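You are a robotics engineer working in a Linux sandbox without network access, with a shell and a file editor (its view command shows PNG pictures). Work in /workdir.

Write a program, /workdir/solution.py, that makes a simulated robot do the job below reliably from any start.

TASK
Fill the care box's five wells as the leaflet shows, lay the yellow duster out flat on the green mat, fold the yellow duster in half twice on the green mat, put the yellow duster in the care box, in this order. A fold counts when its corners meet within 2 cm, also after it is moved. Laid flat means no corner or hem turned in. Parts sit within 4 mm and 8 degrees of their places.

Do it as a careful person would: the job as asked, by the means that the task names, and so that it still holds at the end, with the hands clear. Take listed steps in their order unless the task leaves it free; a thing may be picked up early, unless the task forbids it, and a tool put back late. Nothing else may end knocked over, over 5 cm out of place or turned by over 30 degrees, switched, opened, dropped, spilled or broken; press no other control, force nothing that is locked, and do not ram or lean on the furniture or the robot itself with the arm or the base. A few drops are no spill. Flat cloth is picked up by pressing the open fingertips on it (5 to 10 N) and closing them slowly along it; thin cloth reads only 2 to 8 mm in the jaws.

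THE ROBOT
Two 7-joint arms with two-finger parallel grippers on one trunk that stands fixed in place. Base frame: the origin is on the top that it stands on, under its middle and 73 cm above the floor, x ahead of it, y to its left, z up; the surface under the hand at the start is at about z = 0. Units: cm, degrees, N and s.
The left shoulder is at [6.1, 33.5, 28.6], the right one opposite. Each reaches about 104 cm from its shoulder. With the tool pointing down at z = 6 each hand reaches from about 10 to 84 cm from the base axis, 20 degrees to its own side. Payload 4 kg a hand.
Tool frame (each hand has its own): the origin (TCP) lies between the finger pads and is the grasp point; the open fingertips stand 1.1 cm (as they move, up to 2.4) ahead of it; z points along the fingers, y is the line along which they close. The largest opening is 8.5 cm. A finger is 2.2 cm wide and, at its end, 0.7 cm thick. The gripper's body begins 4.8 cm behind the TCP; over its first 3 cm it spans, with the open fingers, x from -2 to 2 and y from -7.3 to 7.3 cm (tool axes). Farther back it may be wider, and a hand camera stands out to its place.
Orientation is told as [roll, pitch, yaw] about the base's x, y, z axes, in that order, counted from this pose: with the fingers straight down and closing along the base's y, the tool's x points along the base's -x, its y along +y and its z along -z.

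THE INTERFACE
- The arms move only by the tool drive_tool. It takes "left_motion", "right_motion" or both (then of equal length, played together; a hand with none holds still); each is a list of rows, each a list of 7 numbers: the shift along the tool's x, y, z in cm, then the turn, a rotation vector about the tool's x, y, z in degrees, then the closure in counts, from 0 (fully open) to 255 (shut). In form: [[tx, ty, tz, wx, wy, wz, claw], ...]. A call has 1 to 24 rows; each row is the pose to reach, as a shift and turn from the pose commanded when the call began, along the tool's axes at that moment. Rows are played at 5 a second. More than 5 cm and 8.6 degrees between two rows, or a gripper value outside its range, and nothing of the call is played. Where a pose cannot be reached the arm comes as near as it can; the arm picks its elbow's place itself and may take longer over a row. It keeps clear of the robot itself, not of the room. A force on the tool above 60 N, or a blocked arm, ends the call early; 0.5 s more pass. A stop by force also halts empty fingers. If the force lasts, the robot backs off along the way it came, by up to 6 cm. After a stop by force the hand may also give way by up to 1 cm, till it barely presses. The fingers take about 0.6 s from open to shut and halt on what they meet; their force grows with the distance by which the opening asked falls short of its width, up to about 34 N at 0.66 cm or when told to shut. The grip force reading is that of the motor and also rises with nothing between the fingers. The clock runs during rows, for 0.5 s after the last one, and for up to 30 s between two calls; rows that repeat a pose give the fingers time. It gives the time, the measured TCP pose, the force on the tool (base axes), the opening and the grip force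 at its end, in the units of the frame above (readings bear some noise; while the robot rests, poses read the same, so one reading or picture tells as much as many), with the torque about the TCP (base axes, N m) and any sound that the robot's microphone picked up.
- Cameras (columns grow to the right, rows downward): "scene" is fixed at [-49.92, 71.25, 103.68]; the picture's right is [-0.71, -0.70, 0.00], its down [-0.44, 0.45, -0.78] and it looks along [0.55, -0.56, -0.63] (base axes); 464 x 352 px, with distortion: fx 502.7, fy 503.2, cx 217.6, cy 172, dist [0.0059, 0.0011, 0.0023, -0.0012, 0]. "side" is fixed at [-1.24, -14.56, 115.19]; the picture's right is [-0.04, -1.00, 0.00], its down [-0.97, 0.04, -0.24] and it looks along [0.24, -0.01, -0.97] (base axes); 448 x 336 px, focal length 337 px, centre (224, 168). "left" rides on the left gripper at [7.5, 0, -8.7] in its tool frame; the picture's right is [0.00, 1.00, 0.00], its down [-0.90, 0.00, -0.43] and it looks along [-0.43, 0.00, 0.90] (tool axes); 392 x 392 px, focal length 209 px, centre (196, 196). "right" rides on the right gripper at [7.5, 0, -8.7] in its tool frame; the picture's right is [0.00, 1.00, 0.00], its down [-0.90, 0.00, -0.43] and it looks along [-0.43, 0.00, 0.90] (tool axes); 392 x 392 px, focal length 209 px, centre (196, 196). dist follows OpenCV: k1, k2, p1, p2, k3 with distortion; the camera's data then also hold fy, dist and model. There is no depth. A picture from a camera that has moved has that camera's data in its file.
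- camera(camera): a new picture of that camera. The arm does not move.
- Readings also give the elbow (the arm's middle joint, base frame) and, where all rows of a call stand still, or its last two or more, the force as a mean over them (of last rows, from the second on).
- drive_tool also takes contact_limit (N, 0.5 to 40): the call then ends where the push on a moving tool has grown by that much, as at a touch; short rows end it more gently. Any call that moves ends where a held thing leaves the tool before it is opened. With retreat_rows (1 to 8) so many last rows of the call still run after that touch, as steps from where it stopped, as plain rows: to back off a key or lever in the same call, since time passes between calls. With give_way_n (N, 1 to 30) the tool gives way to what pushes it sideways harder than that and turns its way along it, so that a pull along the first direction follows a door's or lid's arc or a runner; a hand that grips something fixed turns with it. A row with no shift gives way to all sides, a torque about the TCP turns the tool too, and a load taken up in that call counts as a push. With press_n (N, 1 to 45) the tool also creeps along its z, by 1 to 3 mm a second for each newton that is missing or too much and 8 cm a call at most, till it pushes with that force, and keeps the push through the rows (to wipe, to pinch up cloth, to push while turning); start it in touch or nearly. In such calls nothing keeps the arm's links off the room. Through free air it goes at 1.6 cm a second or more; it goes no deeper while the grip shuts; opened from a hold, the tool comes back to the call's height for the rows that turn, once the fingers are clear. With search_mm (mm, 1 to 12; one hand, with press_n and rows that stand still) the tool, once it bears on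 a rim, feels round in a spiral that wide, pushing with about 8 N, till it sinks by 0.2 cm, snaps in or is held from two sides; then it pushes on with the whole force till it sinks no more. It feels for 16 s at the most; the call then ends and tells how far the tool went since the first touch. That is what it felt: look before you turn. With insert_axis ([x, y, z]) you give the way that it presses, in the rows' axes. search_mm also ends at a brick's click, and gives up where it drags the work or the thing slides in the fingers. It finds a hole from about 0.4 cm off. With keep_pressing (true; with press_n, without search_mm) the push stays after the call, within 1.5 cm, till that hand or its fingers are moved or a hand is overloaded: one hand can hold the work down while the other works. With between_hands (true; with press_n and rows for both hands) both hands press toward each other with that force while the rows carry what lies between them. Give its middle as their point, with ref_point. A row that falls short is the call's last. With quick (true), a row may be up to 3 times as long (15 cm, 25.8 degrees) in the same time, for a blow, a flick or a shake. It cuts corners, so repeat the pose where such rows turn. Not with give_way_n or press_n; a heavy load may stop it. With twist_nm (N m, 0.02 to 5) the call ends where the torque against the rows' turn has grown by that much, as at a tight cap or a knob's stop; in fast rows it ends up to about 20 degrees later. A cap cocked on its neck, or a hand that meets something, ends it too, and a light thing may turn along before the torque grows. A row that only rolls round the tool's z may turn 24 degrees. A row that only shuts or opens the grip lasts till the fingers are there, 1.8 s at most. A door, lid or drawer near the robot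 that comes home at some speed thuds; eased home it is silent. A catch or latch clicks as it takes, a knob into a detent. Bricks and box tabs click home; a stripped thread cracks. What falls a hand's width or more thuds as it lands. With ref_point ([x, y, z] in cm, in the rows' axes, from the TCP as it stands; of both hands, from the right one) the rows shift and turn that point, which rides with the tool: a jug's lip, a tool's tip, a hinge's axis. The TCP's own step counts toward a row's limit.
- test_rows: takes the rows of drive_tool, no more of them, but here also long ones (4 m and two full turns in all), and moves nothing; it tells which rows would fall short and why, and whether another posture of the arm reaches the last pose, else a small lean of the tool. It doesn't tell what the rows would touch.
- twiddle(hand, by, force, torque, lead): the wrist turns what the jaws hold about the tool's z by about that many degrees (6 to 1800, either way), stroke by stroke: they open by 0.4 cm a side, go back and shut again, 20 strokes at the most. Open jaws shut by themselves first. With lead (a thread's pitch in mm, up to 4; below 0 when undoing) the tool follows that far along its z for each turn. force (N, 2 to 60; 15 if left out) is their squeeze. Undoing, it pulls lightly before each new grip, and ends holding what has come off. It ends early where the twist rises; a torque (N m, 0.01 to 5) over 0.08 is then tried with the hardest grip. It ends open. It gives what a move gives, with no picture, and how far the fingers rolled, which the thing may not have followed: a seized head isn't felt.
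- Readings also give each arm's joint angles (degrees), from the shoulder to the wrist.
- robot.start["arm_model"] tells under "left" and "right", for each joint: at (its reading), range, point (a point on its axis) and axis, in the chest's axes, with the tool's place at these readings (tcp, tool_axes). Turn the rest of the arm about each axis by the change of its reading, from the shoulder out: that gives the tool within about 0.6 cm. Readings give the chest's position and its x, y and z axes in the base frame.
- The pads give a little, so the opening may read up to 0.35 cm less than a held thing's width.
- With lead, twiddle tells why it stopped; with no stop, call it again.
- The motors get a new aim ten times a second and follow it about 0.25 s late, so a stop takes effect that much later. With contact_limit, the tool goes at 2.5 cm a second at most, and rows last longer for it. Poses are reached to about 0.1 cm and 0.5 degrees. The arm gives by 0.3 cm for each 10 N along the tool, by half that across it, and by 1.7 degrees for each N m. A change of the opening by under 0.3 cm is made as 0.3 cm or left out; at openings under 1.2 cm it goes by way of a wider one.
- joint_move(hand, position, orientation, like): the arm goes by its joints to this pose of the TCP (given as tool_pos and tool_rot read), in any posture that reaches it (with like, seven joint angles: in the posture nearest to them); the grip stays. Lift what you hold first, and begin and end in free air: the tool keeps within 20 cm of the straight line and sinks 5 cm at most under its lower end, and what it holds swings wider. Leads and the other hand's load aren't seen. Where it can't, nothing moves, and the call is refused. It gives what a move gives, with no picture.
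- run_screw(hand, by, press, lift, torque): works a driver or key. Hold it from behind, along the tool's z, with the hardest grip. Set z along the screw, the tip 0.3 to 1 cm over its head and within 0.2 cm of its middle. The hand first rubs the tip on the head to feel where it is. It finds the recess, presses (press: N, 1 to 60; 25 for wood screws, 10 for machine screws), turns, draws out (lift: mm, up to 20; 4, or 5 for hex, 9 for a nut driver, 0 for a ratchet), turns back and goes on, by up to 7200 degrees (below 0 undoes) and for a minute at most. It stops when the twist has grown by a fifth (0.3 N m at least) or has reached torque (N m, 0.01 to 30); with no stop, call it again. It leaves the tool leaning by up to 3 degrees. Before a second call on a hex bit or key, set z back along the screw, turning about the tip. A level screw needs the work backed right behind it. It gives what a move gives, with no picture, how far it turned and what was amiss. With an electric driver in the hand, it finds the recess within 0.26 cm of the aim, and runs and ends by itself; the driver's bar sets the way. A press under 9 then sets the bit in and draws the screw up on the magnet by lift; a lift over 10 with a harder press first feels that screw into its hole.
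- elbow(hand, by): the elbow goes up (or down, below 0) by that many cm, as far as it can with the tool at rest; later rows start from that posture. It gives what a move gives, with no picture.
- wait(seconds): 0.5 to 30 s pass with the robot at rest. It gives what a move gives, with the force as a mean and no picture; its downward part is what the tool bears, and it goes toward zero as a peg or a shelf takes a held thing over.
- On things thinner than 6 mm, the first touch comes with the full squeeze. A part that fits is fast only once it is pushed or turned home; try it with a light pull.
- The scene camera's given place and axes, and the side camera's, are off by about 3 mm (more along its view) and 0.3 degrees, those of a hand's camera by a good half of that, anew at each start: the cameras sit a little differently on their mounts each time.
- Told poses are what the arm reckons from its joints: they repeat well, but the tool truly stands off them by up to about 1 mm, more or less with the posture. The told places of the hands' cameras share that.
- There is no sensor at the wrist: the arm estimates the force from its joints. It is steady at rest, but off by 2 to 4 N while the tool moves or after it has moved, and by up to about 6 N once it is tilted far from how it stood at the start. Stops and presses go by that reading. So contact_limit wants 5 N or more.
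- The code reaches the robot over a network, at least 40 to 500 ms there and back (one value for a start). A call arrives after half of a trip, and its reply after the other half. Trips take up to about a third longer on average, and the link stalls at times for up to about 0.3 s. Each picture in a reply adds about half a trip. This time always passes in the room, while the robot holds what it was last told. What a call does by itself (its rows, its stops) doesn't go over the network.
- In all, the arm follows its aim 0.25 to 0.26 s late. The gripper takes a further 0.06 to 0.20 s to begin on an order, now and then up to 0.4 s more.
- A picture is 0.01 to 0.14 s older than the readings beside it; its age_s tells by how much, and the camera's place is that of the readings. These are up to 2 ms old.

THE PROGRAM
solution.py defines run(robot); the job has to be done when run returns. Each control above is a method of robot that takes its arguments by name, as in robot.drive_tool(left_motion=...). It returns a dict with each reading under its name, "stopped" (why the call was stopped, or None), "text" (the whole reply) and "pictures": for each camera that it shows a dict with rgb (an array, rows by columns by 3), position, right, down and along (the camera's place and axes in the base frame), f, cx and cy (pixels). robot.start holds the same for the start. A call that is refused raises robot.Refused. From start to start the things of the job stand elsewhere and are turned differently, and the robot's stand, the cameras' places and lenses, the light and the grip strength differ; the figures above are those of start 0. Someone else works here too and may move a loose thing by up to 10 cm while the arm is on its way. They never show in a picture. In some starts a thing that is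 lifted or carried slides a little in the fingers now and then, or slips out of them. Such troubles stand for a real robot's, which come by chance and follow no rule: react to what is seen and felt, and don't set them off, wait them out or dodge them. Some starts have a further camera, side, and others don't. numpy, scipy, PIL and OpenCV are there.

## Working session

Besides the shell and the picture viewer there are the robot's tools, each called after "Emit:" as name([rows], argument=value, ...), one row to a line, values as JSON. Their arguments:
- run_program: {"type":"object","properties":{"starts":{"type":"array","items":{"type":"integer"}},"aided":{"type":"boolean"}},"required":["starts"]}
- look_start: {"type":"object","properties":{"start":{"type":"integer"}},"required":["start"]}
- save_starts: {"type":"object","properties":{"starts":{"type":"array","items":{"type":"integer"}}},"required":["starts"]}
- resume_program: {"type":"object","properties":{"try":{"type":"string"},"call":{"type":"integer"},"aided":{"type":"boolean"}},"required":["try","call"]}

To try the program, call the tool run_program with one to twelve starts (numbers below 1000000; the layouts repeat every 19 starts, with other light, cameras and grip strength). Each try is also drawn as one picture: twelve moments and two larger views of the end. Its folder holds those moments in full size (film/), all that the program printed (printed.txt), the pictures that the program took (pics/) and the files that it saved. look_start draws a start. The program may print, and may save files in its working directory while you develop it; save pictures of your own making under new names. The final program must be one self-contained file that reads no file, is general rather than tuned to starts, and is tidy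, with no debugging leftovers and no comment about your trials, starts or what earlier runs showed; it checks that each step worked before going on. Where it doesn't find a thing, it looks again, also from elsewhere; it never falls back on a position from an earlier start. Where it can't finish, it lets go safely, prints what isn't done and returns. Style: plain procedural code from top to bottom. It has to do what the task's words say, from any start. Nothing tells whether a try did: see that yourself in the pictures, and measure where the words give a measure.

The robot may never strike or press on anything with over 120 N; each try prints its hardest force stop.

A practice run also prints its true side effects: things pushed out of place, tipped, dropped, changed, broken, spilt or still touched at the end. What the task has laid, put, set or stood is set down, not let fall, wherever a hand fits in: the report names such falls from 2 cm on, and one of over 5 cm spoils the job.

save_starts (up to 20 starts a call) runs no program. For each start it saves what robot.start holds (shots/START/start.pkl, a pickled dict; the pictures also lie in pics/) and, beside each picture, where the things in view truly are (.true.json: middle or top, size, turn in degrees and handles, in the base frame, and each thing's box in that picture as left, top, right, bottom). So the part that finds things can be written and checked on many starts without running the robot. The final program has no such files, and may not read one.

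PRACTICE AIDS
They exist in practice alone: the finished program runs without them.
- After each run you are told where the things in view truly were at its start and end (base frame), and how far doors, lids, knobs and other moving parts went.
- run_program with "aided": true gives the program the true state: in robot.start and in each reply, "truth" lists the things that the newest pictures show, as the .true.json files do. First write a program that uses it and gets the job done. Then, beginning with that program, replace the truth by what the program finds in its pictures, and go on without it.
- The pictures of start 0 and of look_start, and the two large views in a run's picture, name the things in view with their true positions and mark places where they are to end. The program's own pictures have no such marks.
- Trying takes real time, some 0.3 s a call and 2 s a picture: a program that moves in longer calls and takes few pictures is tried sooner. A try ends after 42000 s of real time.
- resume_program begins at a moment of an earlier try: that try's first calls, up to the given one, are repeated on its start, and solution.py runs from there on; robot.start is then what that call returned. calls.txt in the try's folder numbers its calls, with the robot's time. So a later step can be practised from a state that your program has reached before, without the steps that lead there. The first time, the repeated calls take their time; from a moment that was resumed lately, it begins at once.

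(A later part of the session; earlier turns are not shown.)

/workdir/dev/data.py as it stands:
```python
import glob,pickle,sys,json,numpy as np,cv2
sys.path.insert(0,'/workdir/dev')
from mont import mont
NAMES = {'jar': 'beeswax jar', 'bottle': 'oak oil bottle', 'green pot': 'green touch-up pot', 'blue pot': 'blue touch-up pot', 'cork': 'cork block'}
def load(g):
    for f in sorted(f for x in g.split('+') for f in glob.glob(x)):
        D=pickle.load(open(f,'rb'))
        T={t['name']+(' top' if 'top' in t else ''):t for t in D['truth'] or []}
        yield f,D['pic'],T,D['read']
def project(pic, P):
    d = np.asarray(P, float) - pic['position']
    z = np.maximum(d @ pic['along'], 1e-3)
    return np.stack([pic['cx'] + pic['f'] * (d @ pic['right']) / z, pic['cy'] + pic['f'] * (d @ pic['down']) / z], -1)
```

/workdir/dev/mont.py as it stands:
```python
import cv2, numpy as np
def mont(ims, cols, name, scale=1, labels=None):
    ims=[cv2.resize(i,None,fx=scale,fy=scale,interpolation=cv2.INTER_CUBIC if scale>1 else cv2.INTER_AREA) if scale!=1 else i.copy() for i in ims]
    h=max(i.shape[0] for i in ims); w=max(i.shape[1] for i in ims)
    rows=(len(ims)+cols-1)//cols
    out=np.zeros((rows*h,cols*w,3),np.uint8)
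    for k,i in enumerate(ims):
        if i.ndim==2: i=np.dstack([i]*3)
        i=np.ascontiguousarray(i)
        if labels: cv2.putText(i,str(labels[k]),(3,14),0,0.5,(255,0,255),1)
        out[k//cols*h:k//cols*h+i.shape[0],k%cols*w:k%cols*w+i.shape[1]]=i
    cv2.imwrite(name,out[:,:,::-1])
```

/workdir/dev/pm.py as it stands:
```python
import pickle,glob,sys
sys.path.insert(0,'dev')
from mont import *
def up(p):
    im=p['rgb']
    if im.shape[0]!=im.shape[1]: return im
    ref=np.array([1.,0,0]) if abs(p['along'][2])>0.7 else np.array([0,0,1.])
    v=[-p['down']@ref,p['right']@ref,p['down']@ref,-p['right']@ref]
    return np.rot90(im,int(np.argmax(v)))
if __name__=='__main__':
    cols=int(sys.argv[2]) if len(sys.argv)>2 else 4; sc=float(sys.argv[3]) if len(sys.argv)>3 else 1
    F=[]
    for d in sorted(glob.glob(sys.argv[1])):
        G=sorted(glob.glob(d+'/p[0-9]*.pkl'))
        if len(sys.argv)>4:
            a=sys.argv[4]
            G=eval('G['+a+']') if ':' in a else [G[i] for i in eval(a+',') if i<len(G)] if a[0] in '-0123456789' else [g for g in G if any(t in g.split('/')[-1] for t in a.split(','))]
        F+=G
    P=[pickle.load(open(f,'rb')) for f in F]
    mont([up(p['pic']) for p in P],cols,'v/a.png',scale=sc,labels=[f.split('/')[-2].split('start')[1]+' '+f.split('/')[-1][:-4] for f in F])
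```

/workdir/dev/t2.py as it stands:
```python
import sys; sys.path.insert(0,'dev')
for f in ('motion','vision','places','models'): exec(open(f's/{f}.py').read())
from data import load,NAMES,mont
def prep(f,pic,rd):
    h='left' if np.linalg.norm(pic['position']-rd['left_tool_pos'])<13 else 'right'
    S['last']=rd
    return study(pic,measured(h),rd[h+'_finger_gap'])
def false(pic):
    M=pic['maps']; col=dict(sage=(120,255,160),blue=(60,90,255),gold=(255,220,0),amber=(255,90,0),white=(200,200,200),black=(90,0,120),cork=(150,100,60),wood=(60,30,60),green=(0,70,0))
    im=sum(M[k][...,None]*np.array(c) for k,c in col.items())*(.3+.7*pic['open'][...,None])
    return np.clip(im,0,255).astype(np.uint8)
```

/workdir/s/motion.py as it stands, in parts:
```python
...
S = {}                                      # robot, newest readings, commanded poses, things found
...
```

```bash
cd /workdir; grep -v -e 'box \[' -e held -e probe -e 'seat ' runs/022_start17/log.txt | cut -c1-230 | sed -n '12,60p' | awk 'NR<=22 || NR>44'
```

```text
[ 62.9| 173|36] SHORT [('right', array([ 31.79, -14.02,   6.15]), array([ 31.67, -14.02,   8.67]))] ["right joints allow a turn about the tool's z of: [240.0, -250.0]", "stopped in row 6 (right hand): the force on the tool changed
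[ 62.9| 173|36] sunk 0.18 [-3.0, 1.4, 4.7]
[ 68.1| 189|40] SHORT [('right', array([ 31.66, -13.95,   6.15]), array([ 31.57, -13.99,   8.61]))] ["right joints allow a turn about the tool's z of: [240.0, -250.0]", "stopped in row 6 (right hand): the force on the tool changed
[ 68.1| 189|40] sunk 0.24 [-2.0, 1.3, 2.5]
[ 75.1| 212|44] SHORT [('right', array([ 31.53, -14.02,   6.15]), array([ 31.55, -14.03,   6.57]))] ["right joints allow a turn about the tool's z of: [240.0, -250.0]", "stopped in row 15 (right hand): the force on the tool change
[ 75.1| 212|44] sunk 2.28 [-1.3, 1.2, 1.7]
[ 81.7| 230|49] PLAN bottle left 0 cost 14 tilt 10 w 3.6 [ 6.95 -8.3   6.71] -75 -75 [ 18.2  -10.44  12.51]
[ 88.6| 249|53] found bottle [ 6.88 -8.12  5.3   0.    0.    0.  ] ([7.0, -8.1, 5.3], 6.0, 0) [14.23  0.73]
[ 98.8| 275|58] gripped left [6.84, -7.83, 6.69] F [0.2, -0.4, 2.2] gap 3.4 gf 33.7 q [ 82  31 -12 122  26  20 -41]
[109.0| 312|63] SHORT [('left', array([30.75, -9.05,  7.08]), array([30.76, -9.05,  7.55]))] ["left joints allow a turn about the tool's z of: [220.0, -250.0]", "stopped in row 15 (left hand): the force on the tool changed by as m
[109.0| 312|63] sunk 2.23 [0.7, -0.1, 1.0]
[116.4| 334|67] TEST right hand would fall short: row 9 (row 9: joint 4 at its end (1 is at the shoulder); short by 3.8 cm and 209.0 degrees; another posture of the arm reaches the last pose)
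[116.4| 336|68] TEST right hand would fall short: row 8, 9, 10 (row 8: the arm would meet the robot's body; short by 0.8 cm and 5.0 degrees; another posture of the arm reaches the last pose)
[116.4| 341|69] TEST right hand would fall short: row 5, 6, 7, 8, 9, 10 (row 5: the arm would meet the robot's body; short by 10.9 cm and 22.0 degrees; another posture of the arm reaches the last pose)
[116.4| 341|69] PLAN green pot right 2 cost 48 tilt -40 w 3.4 [  0.27 -24.33   5.76] 135 -60 None
[116.4| 344|70] TEST right hand would fall short: row 8, 9, 10 (row 8: the arm would meet the robot's body; short by 3.6 cm and 169.0 degrees; another posture of the arm reaches the last pose)
[116.4| 349|71] TEST right hand would fall short: row 8 (row 8: the arm would meet the robot's body; short by 2.2 cm and 202.0 degrees; another posture of the arm reaches the last pose)
[116.4| 356|72] TEST right hand would fall short: row 5, 6, 7, 8, 9, 10 (row 5: the arm would meet the robot's body; short by 12.1 cm and 25.0 degrees; another posture of the arm reaches the last pose)
[116.4| 356|72] PLAN green pot right 2 cost 50 tilt -40 w 3.4 [  0.14 -24.49   5.76] 150 -60 None
[116.4| 359|73] TEST left hand would fall short: row 7, 8, 9, 10 (row 7: the arm would meet the robot's body; short by 1.2 cm and 28.0 degrees; another posture of the arm reaches the last pose)
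[116.4| 362|74] TEST left hand would fall short: row 7, 8, 9, 10 (row 7: the arm would meet the robot's body; short by 1.1 cm and 26.0 degrees; another posture of the arm reaches the last pose)
[116.4| 362|74] PLAN green pot left 2 cost 59 tilt -30 w 3.4 [  0.51 -24.36   5.84] 120 45 None
[116.4| 418|91] TEST right hand would fall short: row 5, 6, 7, 8, 9, 10 (row 5: the arm would meet the robot's body; short by 11.0 cm and 23.0 degrees; another posture of the arm reaches the last pose)
[116.4| 418|91] PLAN green pot right stand cost 80 tilt -50 w 3.4 [  0.16 -24.22   5.6 ] 135 -165 None
[116.4| 423|92] TEST right hand would fall short: row 9 (row 9: joint 4 at its end (1 is at the shoulder); short by 3.8 cm and 209.0 degrees; another posture of the arm reaches the last pose)
[116.4| 426|93] TEST right hand would fall short: row 8, 9, 10 (row 8: the arm would meet the robot's body; short by 0.8 cm and 5.0 degrees; another posture of the arm reaches the last pose)
[116.4| 431|94] TEST right hand would fall short: row 5, 6, 7, 8, 9, 10 (row 5: the arm would meet the robot's body; short by 10.9 cm and 22.0 degrees; another posture of the arm reaches the last pose)
```

```bash
cd /workdir; for s in 4 0; do echo == $s; grep -e PLAN -e LOST -e 'NOT THERE' -e MOVED -e ASKEW -e REFUSED -e sunk -e staged -e LAG runs/022_start$s/log.txt | cut -c1-120 | grep -v 'None$'; grep -c 'None$' runs/022_start$s/log.txt; done
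```

```text
== 4
[ 32.0|  86|16] PLAN jar right 1 cost 20 tilt -20 w 4.8 [ 24.86 -22.98   5.73] 30 45 [ 29.85 -12.17  11.53]
[ 52.2| 144|29] sunk 2.26 [0.0, -0.1, 0.6]
[ 54.4| 152|32] PLAN bottle right 0 cost 10 tilt 0 w 3.6 [ 8.56 -6.5   6.55] 90 60 [17.99  1.42 13.6 ]
[ 79.5| 226|47] sunk 2.19 [-0.5, 1.1, 0.0]
[ 87.2| 248|52] PLAN green pot left 2 cost 9 tilt 0 w 3.4 [20.    1.12  5.6 ] -60 -60 [22.47 -7.39 11.4 ]
[111.5| 322|67] sunk 2.20 [-0.3, 0.4, 0.3]
[118.6| 341|72] PLAN blue pot right 3 cost 24 tilt -20 w 3.4 [ 14.64 -14.27   5.83] 60 -60 [ 21.13 -10.55  11.63]
[148.9| 430|90] sunk 2.14 [0.4, 1.3, -2.2]
[155.4| 449|95] PLAN cork left 4 cost 25 tilt -20 w 4.5 [ 8.51 12.67  6.98] -71 90 [16.71 -1.82 15.28]
[183.4| 530|112] sunk -0.10 [-2.4, 3.2, 0.6]
[189.8| 551|117] sunk -0.07 [-3.6, 1.5, 1.6]
[195.9| 572|122] sunk -0.09 [-2.9, 2.6, 0.5]
[199.7| 586|125] sunk -0.08 [-1.9, 1.9, 1.8]
[203.6| 599|128] sunk -0.08 [-1.6, 1.9, 1.3]
[208.6| 617|132] sunk -0.08 [-1.9, 2.6, 0.9]
[212.3| 629|135] sunk -0.08 [-2.6, 3.1, 1.8]
[221.8| 660|143] sunk 0.09 [-2.1, 3.0, 0.8]
[225.7| 673|146] sunk 0.11 [-2.9, 3.2, 1.9]
[229.7| 686|149] sunk 0.26 [-3.4, 2.7, 1.3]
[236.2| 706|154] sunk 0.27 [-3.0, 2.1, 1.1]
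[242.6| 725|159] sunk 0.12 [-3.1, 1.7, 1.6]
[248.9| 747|164] sunk 0.13 [-1.7, 2.8, 2.0]
[254.1| 765|168] sunk 0.13 [-1.5, 1.8, 1.5]
[262.5| 795|175] sunk -0.10 [-2.7, 2.9, 0.7]
[267.5| 813|179] sunk -0.12 [-1.7, 1.5, 1.6]
[271.4| 827|182] sunk -0.00 [-2.9, 2.2, -0.3]
[277.5| 848|187] sunk -0.12 [-2.2, 2.4, 1.6]
[283.7| 868|192] sunk -0.11 [-2.9, 1.4, 1.6]
[287.4| 881|195] sunk -0.11 [-1.3, 2.0, 1.4]
[293.6| 901|200] sunk -0.09 [-2.5, 2.7, 2.0]
[298.5| 917|204] sunk -0.06 [-1.7, 2.8, 1.1]
[304.7| 938|209] sunk -0.08 [-2.4, 1.7, 1.1]
[309.9| 955|213] sunk 0.05 [-2.3, 2.4, 0.5]
[313.8| 969|216] sunk -0.07 [-2.0, 2.2, 1.1]
[320.0| 989|221] sunk -0.09 [-2.6, 2.2, -0.3]
[325.0|1006|225] sunk -0.08 [-2.1, 2.6, -0.1]
[330.1|1021|229] sunk -0.08 [-2.5, 2.1, 0.6]
[336.5|1039|234] sunk -0.08 [-2.7, 2.8, 0.2]
[340.2|1052|237] sunk -0.11 [-3.3, 2.1, 1.8]
[345.2|1068|241] sunk -0.07 [-2.2, 2.7, 0.4]
[351.3|1084|246] sunk -0.08 [-3.3, 2.7, 1.2]
[356.3|1097|250] sunk -0.08 [-2.2, 3.4, 0.7]
[368.1|1133|255] staged left [33.44, 22.33, 7.1] F [-1.4, -0.2, 1.7] gap 4.49 gf 41.6 q [ 38  31   0 124  25  40  31]
[383.1|1167|265] PLAN cork left 4 cost 4 tilt 0 w 4.5 [33.63 22.74  6.95] -90 -89 [37.06  6.   15.05]
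[408.6|1228|281] sunk 0.02 [-1.4, 1.2, 1.3]
[414.9|1243|286] sunk 0.02 [-2.9, 2.6, 1.5]
[419.9|1257|290] sunk 0.02 [-2.5, 2.1, 2.6]
[426.3|1271|295] sunk 0.02 [-1.3, 0.8, 1.1]
[431.5|1284|299] sunk 0.02 [-1.8, 0.9, 0.3]
[437.8|1298|304] sunk 0.06 [-1.3, 1.4, 0.8]
[444.2|1316|309] sunk 0.13 [-1.1, 1.8, 0.5]
[452.3|1339|316] sunk 0.27 [-2.0, 2.3, 1.9]
[458.7|1356|321] sunk 0.07 [-2.4, 2.0, 1.2]
[462.6|1365|324] sunk 0.12 [-1.9, 1.7, 0.8]
[468.4|1379|327] sunk 2.30 [-2.4, 2.1, 0.3]
0
== 0
[ 48.1| 135|22] PLAN jar right 1 cost 51 tilt -40 w 4.8 [  5.56 -23.04   5.66] 90 15 [16.95 -5.82 13.96]
[ 84.7| 229|39] sunk 0.06 [-0.9, 0.7, 0.9]
[ 91.4| 252|43] sunk 0.06 [-2.6, 1.3, 3.0]
[ 96.3| 267|46] sunk 0.07 [-1.5, 1.2, 4.8]
[101.3| 283|49] sunk 0.07 [1.5, 2.5, 2.2]
[106.2| 299|52] sunk 0.12 [-0.1, 1.4, 2.8]
[112.8| 318|56] sunk 0.13 [0.3, 1.6, 4.5]
[119.2| 340|60] sunk 0.12 [-0.7, 2.4, 5.3]
[132.9| 382|68] sunk 2.04 [0.1, 2.4, 2.9]
[141.1| 403|73] PLAN bottle left 0 cost 21 tilt 20 w 3.6 [ 14.62 -15.03   6.78] -90 -75 [25.12 -5.89 12.58]
[177.3| 502|89] sunk 2.30 [-0.8, 1.3, 0.9]
[185.3| 523|94] PLAN green pot right 2 cost 45 tilt -30 w 3.4 [ 17.98 -32.69   5.84] 0 -60 [ 24.06 -30.4   11.64]
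[218.4| 614|111] sunk 2.19 [1.8, 1.8, 2.2]
[225.2| 633|116] PLAN blue pot left 3 cost 46 tilt 40 w 3.4 [ 15.36 -25.58   5.76] -135 -90 [ 23.09 -29.79  12.81]
[253.1| 703|130] sunk -0.16 [0.4, 1.0, -0.4]
[259.6| 723|134] sunk -0.16 [0.9, 1.1, -0.2]
[267.7| 748|139] sunk -0.13 [-0.1, 0.9, 0.4]
[276.0| 777|144] sunk 0.01 [-0.4, 2.2, -0.7]
[284.2| 807|149] sunk 0.07 [-0.3, 0.8, -2.2]
[289.2| 824|152] sunk 0.08 [0.7, 1.6, -1.9]
[297.4| 851|157] sunk -0.15 [0.9, 1.2, -0.8]
[307.7| 884|164] sunk -0.61 [-0.2, 0.3, -0.4]
[312.3| 900|167] sunk -0.66 [0.2, 0.6, -0.5]
[318.4| 922|171] sunk -0.54 [-0.4, 0.2, -1.6]
[326.2| 948|176] sunk -0.41 [-1.3, 0.6, -1.6]
[335.6| 978|181] sunk 1.55 [0.3, 0.9, -0.2]
[343.7| 998|184] ASKEW left [36.13, 52.0, 30.06] F [-0.7, 0.0, -1.6] gap 8.52 gf 0.0 q [ 26  14  74 101 -14  75  26]
[349.5|1014|188] PLAN cork right 4 cost 22 tilt -20 w 4.5 [ 22.44 -16.3    6.98] 107 -90 [ 28.07 -26.42  15.28]
[389.7|1105|206] sunk 1.97 [0.2, 1.5, 3.4]
1
```

```bash
cd /workdir; grep -A400 'PLAN cork left' runs/022_start4/log.txt | grep -e 'box \[' -e held -e probe -e gripped| cut -c16-120 | sed -n '1,16p;42,60p'; echo; grep -A400 'PLAN blue' runs/022_start0/log.txt | grep -e 'box \[' -e held -e probe -e gripped| cut -c16-120 | head -17;  python3 dev/pm.py 'runs/022_start[04]' 4 0.9 held_cor,held_blu
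```

```text
] gripped left [8.25, 12.39, 6.94] F [-1.1, 0.2, 0.3] gap 4.52 gf 41.7 q [ 68  30 -16 130   6  40 -15]
] box [41.25 -3.47 -0.16 -0.11] contrast 0.79 [41.0, -3.5, 1.8]
] held [-0.06  0.03  0.06  2.4 ]
] probe [0. 0. 0.] [ 0.11 -0.5   5.4 ]
] probe [0.   0.15 0.  ] [ 0.21 -0.4   5.5 ]
] probe [-0.13  0.08  0.  ] [ 0.01 -0.5   5.4 ]
] probe [-0.13 -0.07  0.  ] [ 0.01 -0.6   5.4 ]
] probe [-0.   -0.15  0.  ] [ 0.11 -0.6   5.4 ]
] probe [ 0.13 -0.08  0.  ] [ 0.21 -0.5   5.4 ]
] probe [0.13 0.07 0.  ] [ 0.31 -0.4   5.4 ]
] box [41.26 -3.42  0.05 -0.07] contrast 0.75 [41.0, -3.5, 1.8]
] held [ 0.35 -0.21 -0.12  0.  ]
] probe [0. 0. 0.] [0.41 0.   5.6 ]
] probe [-0.    0.15  0.  ] [0.41 0.2  5.6 ]
] probe [-0.13  0.07  0.  ] [0.31 0.2  5.6 ]
] probe [-0.13 -0.08  0.  ] [0.31 0.1  5.6 ]
] box [40.91 -3.88  0.18 -0.02] contrast 0.88 [41.0, -3.5, 1.8]
] held [0.09 0.53 0.01 0.6 ]
] probe [0. 0. 0.] [ 0.51 -0.1   5.6 ]
] probe [ 0.   -0.15  0.  ] [ 0.41 -0.2   5.5 ]
] probe [ 0.13 -0.07  0.  ] [ 0.61 -0.2   5.5 ]
] probe [0.13 0.08 0.  ] [0.51 0.   5.5 ]
] probe [-0.    0.15  0.  ] [0.51 0.1  5.6 ]
] probe [-0.13  0.07  0.  ] [0.41 0.1  5.5 ]
] probe [-0.13 -0.08  0.  ] [ 0.21 -0.1   5.5 ]
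] box [40.88 -3.92  0.31 -0.09] contrast 0.89 [41.0, -3.5, 1.8]
] held [ 0.07  0.06 -0.03  0.2 ]
] probe [0. 0. 0.] [ 0.01 -0.2   5.5 ]
] probe [ 0.   -0.15  0.  ] [ 0.01 -0.4   5.6 ]
] probe [ 0.13 -0.07  0.  ] [ 0.11 -0.2   5.5 ]
] probe [0.13 0.08 0.  ] [ 0.01 -0.1   5.6 ]
] box [41.12 -3.47 -0.03  0.34] contrast 0.93 [41.0, -3.5, 1.8]

] gripped left [15.28, -25.7, 5.75] F [-0.6, 1.7, -0.8] gap 3.37 gf 33.3 q [ 43  56 -33  94 -28  25 100]
] box [ 40.66 -28.77   1.38  -0.23] contrast 0.61 [41.0, -28.5, 1.8]
] held [-0.09  0.1   0.16  0.  ]
] probe [0. 0. 0.] [-0.09 -0.3   4.6 ]
] probe [ 0.   -0.15  0.  ] [-0.09 -0.4   4.6 ]
] probe [ 0.13 -0.07  0.  ] [ 0.01 -0.4   4.6 ]
] probe [0.13 0.08 0.  ] [ 0.01 -0.2   4.7 ]
] probe [-0.    0.15  0.  ] [-0.09 -0.2   4.8 ]
] probe [-0.13  0.07  0.  ] [-0.29 -0.2   4.7 ]
] probe [-0.13 -0.08  0.  ] [-0.19 -0.5   4.7 ]
] box [ 40.74 -28.84   0.48  -0.68] contrast 0.71 [41.0, -28.5, 1.8]
] held [-0.06  0.12  0.66  0.  ]
] probe [0. 0. 0.] [-0.09 -0.3   4.2 ]
] probe [ 0.   -0.15  0.  ] [-0.09 -0.4   4.1 ]
] probe [ 0.13 -0.07  0.  ] [ 0.01 -0.3   4.1 ]
] probe [0.13 0.08 0.  ] [ 0.11 -0.2   4.2 ]
] probe [-0.    0.15  0.  ] [-0.09 -0.    4.1 ]
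```

View /workdir/v/a.png

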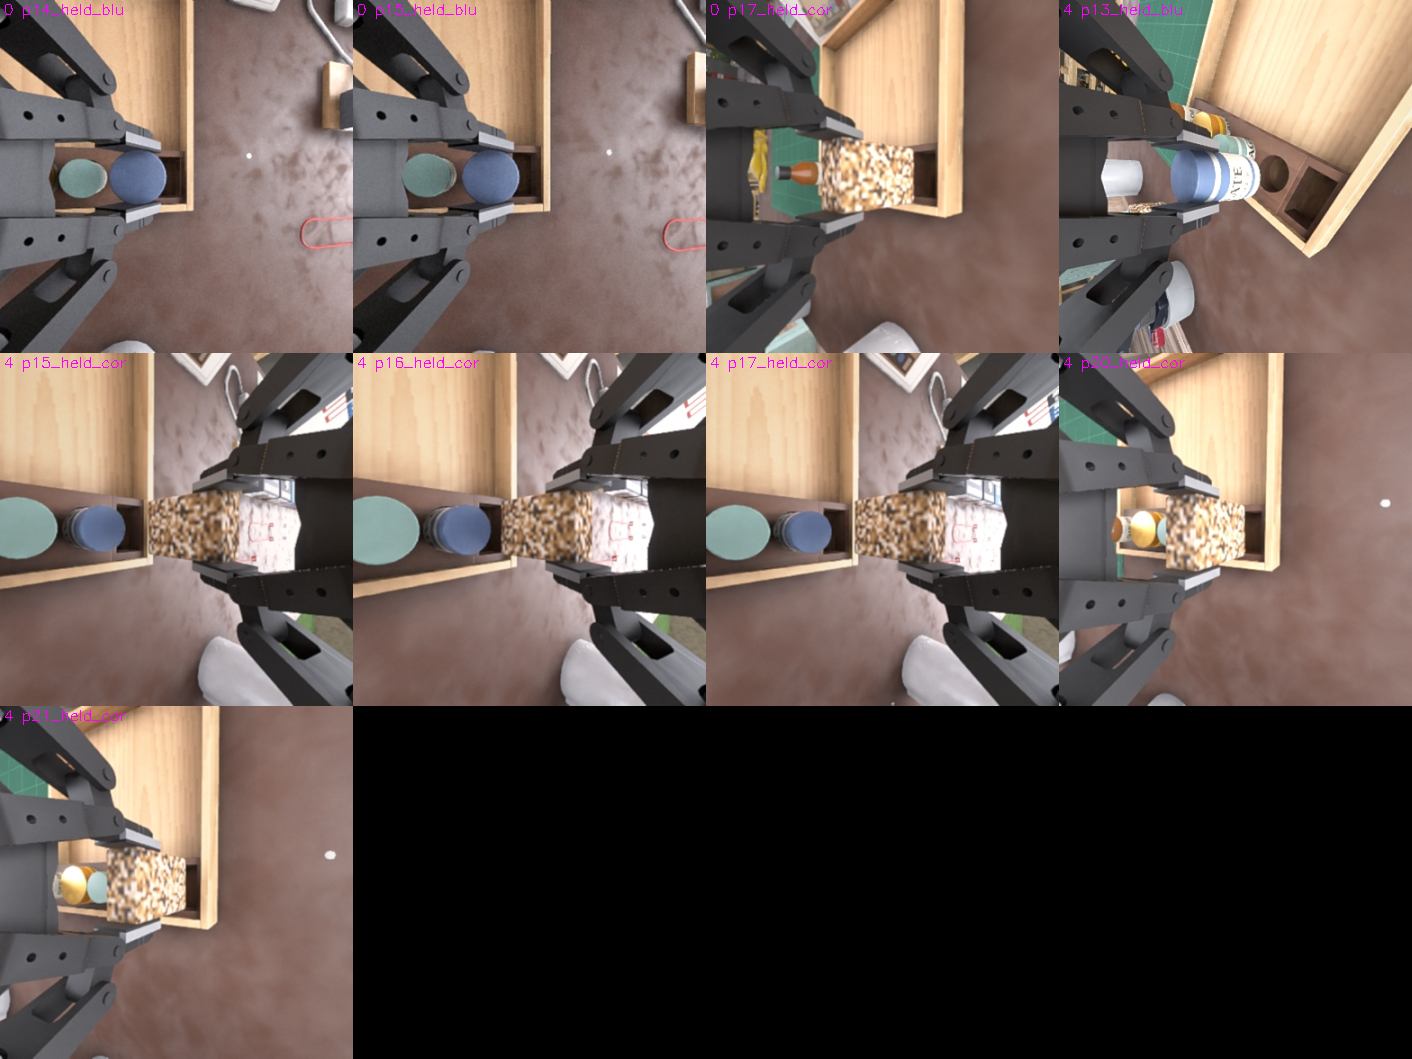

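```bash
cd /workdir; grep -l search_mm dev/*.py s_old/*.py runs/*/solution.py | head -20; grep -n search_mm dev/*.py s_old/*.py | cut -c1-220; grep -h -i -e 'felt' -e spiral -e 'search' runs/0{0,1}*/log.txt runs/020*/log.txt runs/0{0,1}*/printed.txt 2>/dev/null | cut -c1-330 | awk 'NR%4==1' | head -14
```

```text
s_old/x1.py
runs/020_start0/solution.py
runs/020_start1/solution.py
runs/020_start10/solution.py
runs/020_start11/solution.py
runs/020_start13/solution.py
runs/020_start15/solution.py
runs/020_start17/solution.py
runs/020_start18/solution.py
runs/020_start3/solution.py
runs/020_start6/solution.py
runs/020_start7/solution.py
runs/020_start9/solution.py
s_old/x1.py:60:    stay([hand], [SHUT] * 4, press_n=10, search_mm=5, insert_axis=(S['aim'][hand][1].T @ -UP).tolist())
```

```bash
cd /workdir; sed -n 45,75p s_old/x1.py | cut -c1-220; grep -h -A1 -i -e 'searched' -e 'insert' -e spiral runs/020*/log.txt | cut -c1-420 | head -8; grep -c . runs/020_start0/log.txt; tail -12 runs/020_start3/log.txt | cut -c1-400
```

```text
    move({hand: [(*S['aim'][hand], claw(gap)), plan['take']]}, step=2.5)
    stay([hand], [claw(plan['width'] + 0.8), SHUT, SHUT]); show(hand, 'gripped'); log(true(NAMES[name]))
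    z = carry_height(hand, name, plan['take'], plan['put'])
    above = plan['put'][0][2] + WELL_TOP - BOX_FLOOR + 0.5
    move({hand: [raised(plan['take'], z)] + route(hand, raised(plan['take'], z), raised(plan['put'], z)) + [raised(plan['put'], above)]}, step=3.5, hold=1)
    show(hand, 'above z %.1f' % z); picture(hand, 'held_' + name[:3]); log(true(NAMES[name]), goal)
    if reading(hand, 'finger_gap') < plan['width'] - 0.6: log('LOST'); picture('scene', 'lost'); return
    if plan['goal'] is not goal:
        move({hand: [(plan['put'][0] + 0.5 * UP, plan['put'][1])]})
        move({hand: [(plan['put'][0] - 0.3 * UP, plan['put'][1])]}, step=0.2, contact_limit=5); show(hand, 'staged')
        g = claw(gap); stay([hand], [g] * 7, [0, 0, 0, 1.5, 4, 7, 10]); picture(hand, 'staged')
        S['parts'][name] = true_part(name)
        return fill(name, index)
    err = 0.12 * way(S['n'] * 77) * (index % 3)
    move({hand: [(S['aim'][hand][0] + err, plan['put'][1])]})
    stay([hand], [SHUT] * 4, press_n=10, search_mm=5, insert_axis=(S['aim'][hand][1].T @ -UP).tolist())
    show(hand, 'in err %s' % err); log(said(S['last']), 'want', plan['put'][0]); log(true(NAMES[name]))
    S['aim'][hand] = measured(hand)
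    g = claw(plan['width'] + 0.9)
    stay([hand], [SHUT, g, g, g, g, g, g], [0, 0, 0, 1.5, 4, 7, 10])
    picture(hand, 'set_' + name[:3]); log('SET', true(NAMES[name]), goal)
    S['parts'][name] = true_part(name)
def run(robot):
    begin(robot)
    move({h: [(np.array([36, S['aim'][h][0][1], 40.0]), S['aim'][h][1])] for h in HANDS})
    for h in HANDS: picture(h, 'first')
    S['box'] = (at(true('care box')['centre'], 0), 0.0)
    box = S['box'][0]; S['mat'] = (at(true('green mat top')['top'], 0), 0.0)
    R = downward(180, -15)
    move({'right': [(box + [2, -14, 28] - R @ EYE, R)]}); show('right', 'leaflet'); picture('right', 'leaflet')
    move({'right': [(np.array([36, box[1] - 14, 38]), downward(180))]})
4
[172.8| 539|63] PLAN cork left cost 5.6 tilt 0 width 4.5 [ 16.9 -20.5   7. ] -62 [ 30.85 -23.55   7.8 ] -90
[172.8| 540|64] TEST ['stopped', 'text', 'every row is in reach', 'truth', 'pictures'] every row is in reach
[175.2| 545|66] over left [16.84, -20.57, 11.49] F [0.5, -2.1, 1.0] gap 8.51 gf 0.0 q [ 69  44 -17  81  14  57 -27]
[178.4| 552|68] gripped left [16.8, -20.49, 6.97] F [-0.2, -1.5, 2.6] gap 4.49 gf 43.4 q [ 70  47 -16  83  15  52 -28]
[178.4| 552|68] {'name': 'cork block', 'centre': [16.8, -20.5, 3.5], 'size': [2.4, 4.5, 7.0], 'yaw': -62.0, 'tilt': 1, 'foot_top_z': [0.0, 7.0]}
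[180.8| 559|69] above z 14.5 left [30.8, -23.43, 10.36] F [-1.2, 0.6, 4.8] gap 4.49 gf 44.2 q [ 56  54 -23  62  20  68  12]
[180.8| 560|70] {'name': 'cork block', 'centre': [30.7, -23.4, 6.9], 'size': [2.4, 4.5, 7.0], 'yaw': -91.0, 'tilt': 1, 'foot_top_z': [3.4, 10.4]} [ 30.85 -23.55   0.8 ]
[191.5| 596|72] SHORT left [ 30.95 -23.61  10.3 ] [ 30.68 -22.94   7.77] [ 55.  54. -22.  68.  20.  60.  12.] stopped in row 4 (left hand): it sank and bears again, or is held from two sides; the commanded pose is now the measured one ['the left tool went since the first touch: [-0.27, 0.55, -2.18]', 'stopped in row 4 (left hand): it sank and bears again, or is held from two sides; the commanded p
[191.5| 596|72] in err [ 0.1  -0.06  0.  ] left [30.68, -22.94, 7.77] F [-2.0, -0.9, 2.2] gap 4.49 gf 43.6 q [ 55  54 -22  68  20  60  12]
[191.5| 596|72] ['the left tool went since the first touch: [-0.27, 0.55, -2.18]', 'stopped in row 4 (left hand): it sank and bears again, or is held from two sides; the commanded pose is now the measured one'] want [ 30.85 -23.55   7.8 ]
[191.5| 596|72] {'name': 'cork block', 'centre': [30.6, -23.1, 4.3], 'size': [2.4, 4.5, 7.0], 'yaw': -91.0, 'tilt': 2, 'foot_top_z': [0.8, 7.9]}
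[193.7| 603|74] SET {'name': 'cork block', 'centre': [30.6, -23.2, 4.3], 'size': [2.4, 4.5, 7.0], 'yaw': -91.0, 'tilt': 0, 'foot_top_z': [0.8, 7.8]} [ 30.85 -23.55   0.8 ]
```

```bash
cd /workdir; cat dev/t4.py; for s in runs/022_start* runs/021_start1[26]; do awk '/PLAN/{n=$0; sub(/.*PLAN /,"",n); n=substr(n,1,24)} /held/{h=1} /probe/&&h{h=0; sub(/.*\] \[/,"["); printf "%s%s ", substr(n,1,1), $0}' $s/log.txt | tr -s ' ' | sed 's/ [0-9]\.[0-9]* *\]/]/g'; echo; done
```

```text
exec(open('dev/t2.py').read())
import time,glob
np.set_printoptions(precision=2,suppress=True,linewidth=200)
IDX={'jar':1,'bottle':0,'green pot':2,'blue pot':3,'cork':4}
if len(sys.argv)>2: PRIOR[:]=eval(sys.argv[2])
E=[];ims=[]
for d in sorted(glob.glob(sys.argv[1])):
    o=[]
    for f,p,T,rd in load(d+'/p*held*'):
        n=[k for k in PARTS if k[:3]==f[-7:-4]][0]
        h='left' if np.linalg.norm(p['position']-rd['left_tool_pos'])<13 else 'right'
        if NAMES[n] not in T or rd[h+'_finger_gap']<2 or 'care box' not in T: continue
        t=T[NAMES[n]]; box=np.array(T['care box']['centre'])
        if abs(t['centre'][0]-box[0]+10)>2 or t['tilt']>20: continue
        pic=prep(f,p,rd); P,R=measured(h)
        m=np.array(t['centre']); A=part_axes(np.array([0,0,0,(t['yaw']+90)*(n=='cork'),0,0]))[0]
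        hid=cover(pic,m+1.15*SKINS[n,0.8][0]@A.T)
        for k,t2 in T.items():
            for n2 in PARTS:
                if NAMES[n2]==k: hid|=cover(pic,np.array(t2['centre'])+1.1*SKINS[n2,0.8][0]@turn(UP,t2['yaw']+90).T)
        b,c=fit_box(pic,[box[0]+.3,box[1]-.3,0],0.5,hid)
        m2,A2=fit_held(n,pic,m+[.2,.1,b[3]],A,R)
        foot=m2-A2[:,2]*PARTS[n]['size'][2]/2
        tf=m-UP*PARTS[n]['size'][2]/2
        by=T['care box']['yaw']+90
        w=lambda c,a:at(c,0)+turn(UP,a)@[WELL_ROW,(WELLS+(SLOT,))[IDX[n]][0],0]
        e=(foot-w(b,b[2]))-(tf-w(box,by)); e[2]-=b[3]
        e=np.array([e@np.cross(R[:,1],UP),e@R[:,1],e[2]])
        o.append('%s %s p%.1f c%.2f'%(n[:3],e,S['guess'][3],c)); E.append([IDX[n],*e])
        im=cv2.resize(pic['rgb'],None,fx=2,fy=2,interpolation=cv2.INTER_CUBIC)
        for q in project(pic,m2+part_edges(n,(pic['position']-m2)@A2)[0]@A2.T)[::2]: cv2.circle(im,tuple((q*2).astype(int).tolist()),0,(255,0,0),1)
        ims.append(im[200:600,200:600])
    print(d[14:],' | '.join(o))
E=np.array(E)
for k in range(5): print(k,E[E[:,0]==k,1:].mean(0),E[E[:,0]==k,1:].std(0))
mont(ims[:15],5,'v/a.png',.9)
j[ 0.51 -0.1] j[0.11 0.] b[0.11 0.1] g[ 0.01 -0.1] b[-0.09 -0.3] b[-0.09 -0.3] c[ 0.11 -0.1] 
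j[0.21 0.1] b[ 0.01 -0.3] g[-0.09 0.2] b[0.01 0.2] c[0.21 0.1] 
j[0.01 0.] b[0.01 0.1] g[-0.09 -0.] b[0.11 0.1] c[-0.09 -0.2] 
j[ 0.01 -0.1] b[ 0.01 -0.1] g[-0.09 0.1] b[ 0.01 -0.1] c[0.11 0.] 
j[0.01 0.1] b[ 0.01 -0.1] g[0.01 0.] b[-0.09 0.1] c[-0.09 0.1] 
j[0.01 0.] b[-0.19 -0.1] g[-0.09 0.1] b[-0.09 0.1] c[0.01 0.] 
j[0.01 0.1] b[-0.09 0.] g[0.01 0.1] b[0.01 0.1] c[-0.19 -0.8] c[0.01 0.2] 
j[0.31 0.1] b[0.01 0.] 
j[0.01 0.] b[0.01 0.1] g[0.01 0.1] b[-0.09 -0.1] c[-0.09 0.] 
j[0.11 0.1] b[0.01 0.] g[0.01 0.1] b[0.01 0.2] c[ 0.11 -0.5] c[0.41 0.] c[ 0.41 -0.3] c[ 0.51 -0.1] c[ 0.01 -0.2] 
j[0.01 0.] b[0.01 0.] g[-0.19 0.1] b[-0.09 -0.2] c[ 0.01 -0.1] 
j[0.01 0.] b[-0.09 0.1] g[ 0.01 -0.2] b[-0.09 0.] c[0.21 0.] 
j[0.11 0.1] b[0.11 0.3] g[-0.09 0.2] b[-0.09 0.1] c[0.01 0.1] 
j[-0.39 0.1] b[0.01 0.] g[ 0.11 -0.2] b[-0.09 0.] c[ 0.01 -0.3] 
```

```bash
cd /workdir; cat dev/t2.py | head -20; python3 - <<'E'
s=open('dev/t4.py').read()
s=s.replace("        ims.append(im[200:600,200:600])","        if np.abs(e[:2]).max()>0.24: ims.append(im[200:600,200:600]); print('  ',f[5:],h,e,S['guess'],b-[*box[:2],0,0])")
s=s.replace("    print(d[14:],' | '.join(o))\n","")
s=s.replace("for d in sorted(glob.glob(sys.argv[1])):","for d in sorted(sum((glob.glob(g) for g in sys.argv[1].split(',')),[])):")
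s=s.replace("m+[.2,.1,b[3]]","m+[.1,.1,b[3]]")
open('dev/t4.py','w').write(s)
E
python3 dev/t4.py 'runs/022_start*,runs/021_start1[26]'
```

```text
import sys; sys.path.insert(0,'dev')
for f in ('motion','vision','places','models'): exec(open(f's/{f}.py').read())
from data import load,NAMES,mont
def prep(f,pic,rd):
    h='left' if np.linalg.norm(pic['position']-rd['left_tool_pos'])<13 else 'right'
    S['last']=rd
    return study(pic,measured(h),rd[h+'_finger_gap'])
def false(pic):
    M=pic['maps']; col=dict(sage=(120,255,160),blue=(60,90,255),gold=(255,220,0),amber=(255,90,0),white=(200,200,200),black=(90,0,120),cork=(150,100,60),wood=(60,30,60),green=(0,70,0))
    im=sum(M[k][...,None]*np.array(c) for k,c in col.items())*(.3+.7*pic['open'][...,None])
    return np.clip(im,0,255).astype(np.uint8)
   021_start12/p10_held_bot.pkl right [ 0.28  0.1  -0.02] [-0.43  0.2  -0.03 -2.8 ] [-0.07 -0.27  0.24  0.1 ]
   022_start0/p07_held_jar.pkl right [ 0.49 -0.13 -0.03] [ 0.43 -0.07 -0.03  0.  ] [0.18 0.09 0.15 0.1 ]
   022_start0/p14_held_blu.pkl left [ 0.39 -0.16  0.56] [-0.33  0.16  0.56  0.  ] [-0.36 -0.39  1.29 -0.59]
   022_start1/p09_held_bot.pkl left [0.25 0.01 0.01] [ 0.27 -0.26  0.   -3.2 ] [-0.09 -0.3  -0.13 -0.12]
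   022_start10/p15_held_cor.pkl left [ 0.3  -0.07 -0.15] [ 0.12 -0.16 -0.15  0.  ] [ 0.18 -0.06  0.09  0.11]
   022_start15/p15_held_cor.pkl right [-0.68  0.16  0.21] [-0.53  0.09  0.21  2.  ] [-0.03  0.12  0.33 -0.15]
   022_start17/p07_held_jar.pkl right [ 0.29 -0.02 -0.12] [ 0.57  0.12 -0.12  0.  ] [-0.07 -0.18 -0.07 -0.05]
   022_start4/p15_held_cor.pkl left [-0.94 -0.27  0.09] [-0.34 -0.04  0.09  2.2 ] [ 0.13 -0.16  1.15 -0.11]
   022_start4/p16_held_cor.pkl left [-0.06 -0.41 -0.  ] [ 0.28 -0.3   0.    1.  ] [ 0.24 -0.2  -0.14 -0.34]
   022_start4/p17_held_cor.pkl left [-0.22 -0.44  0.05] [ 0.07 -0.3   0.04  1.8 ] [ 0.25 -0.1  -0.05 -0.23]
   022_start4/p20_held_cor.pkl left [0.06 0.45 0.  ] [-0.41  0.6   0.    1.  ] [-0.07 -0.39  0.18  0.03]
0 [ 0.    0.01 -0.01] [0.11 0.04 0.03]
1 [ 0.1   0.   -0.01] [0.15 0.06 0.04]
2 [-0.11 -0.01 -0.01] [0.07 0.04 0.03]
3 [-0.08 -0.02  0.05] [0.15 0.06 0.14]
4 [-0.04 -0.01 -0.01] [0.3  0.21 0.11]
```

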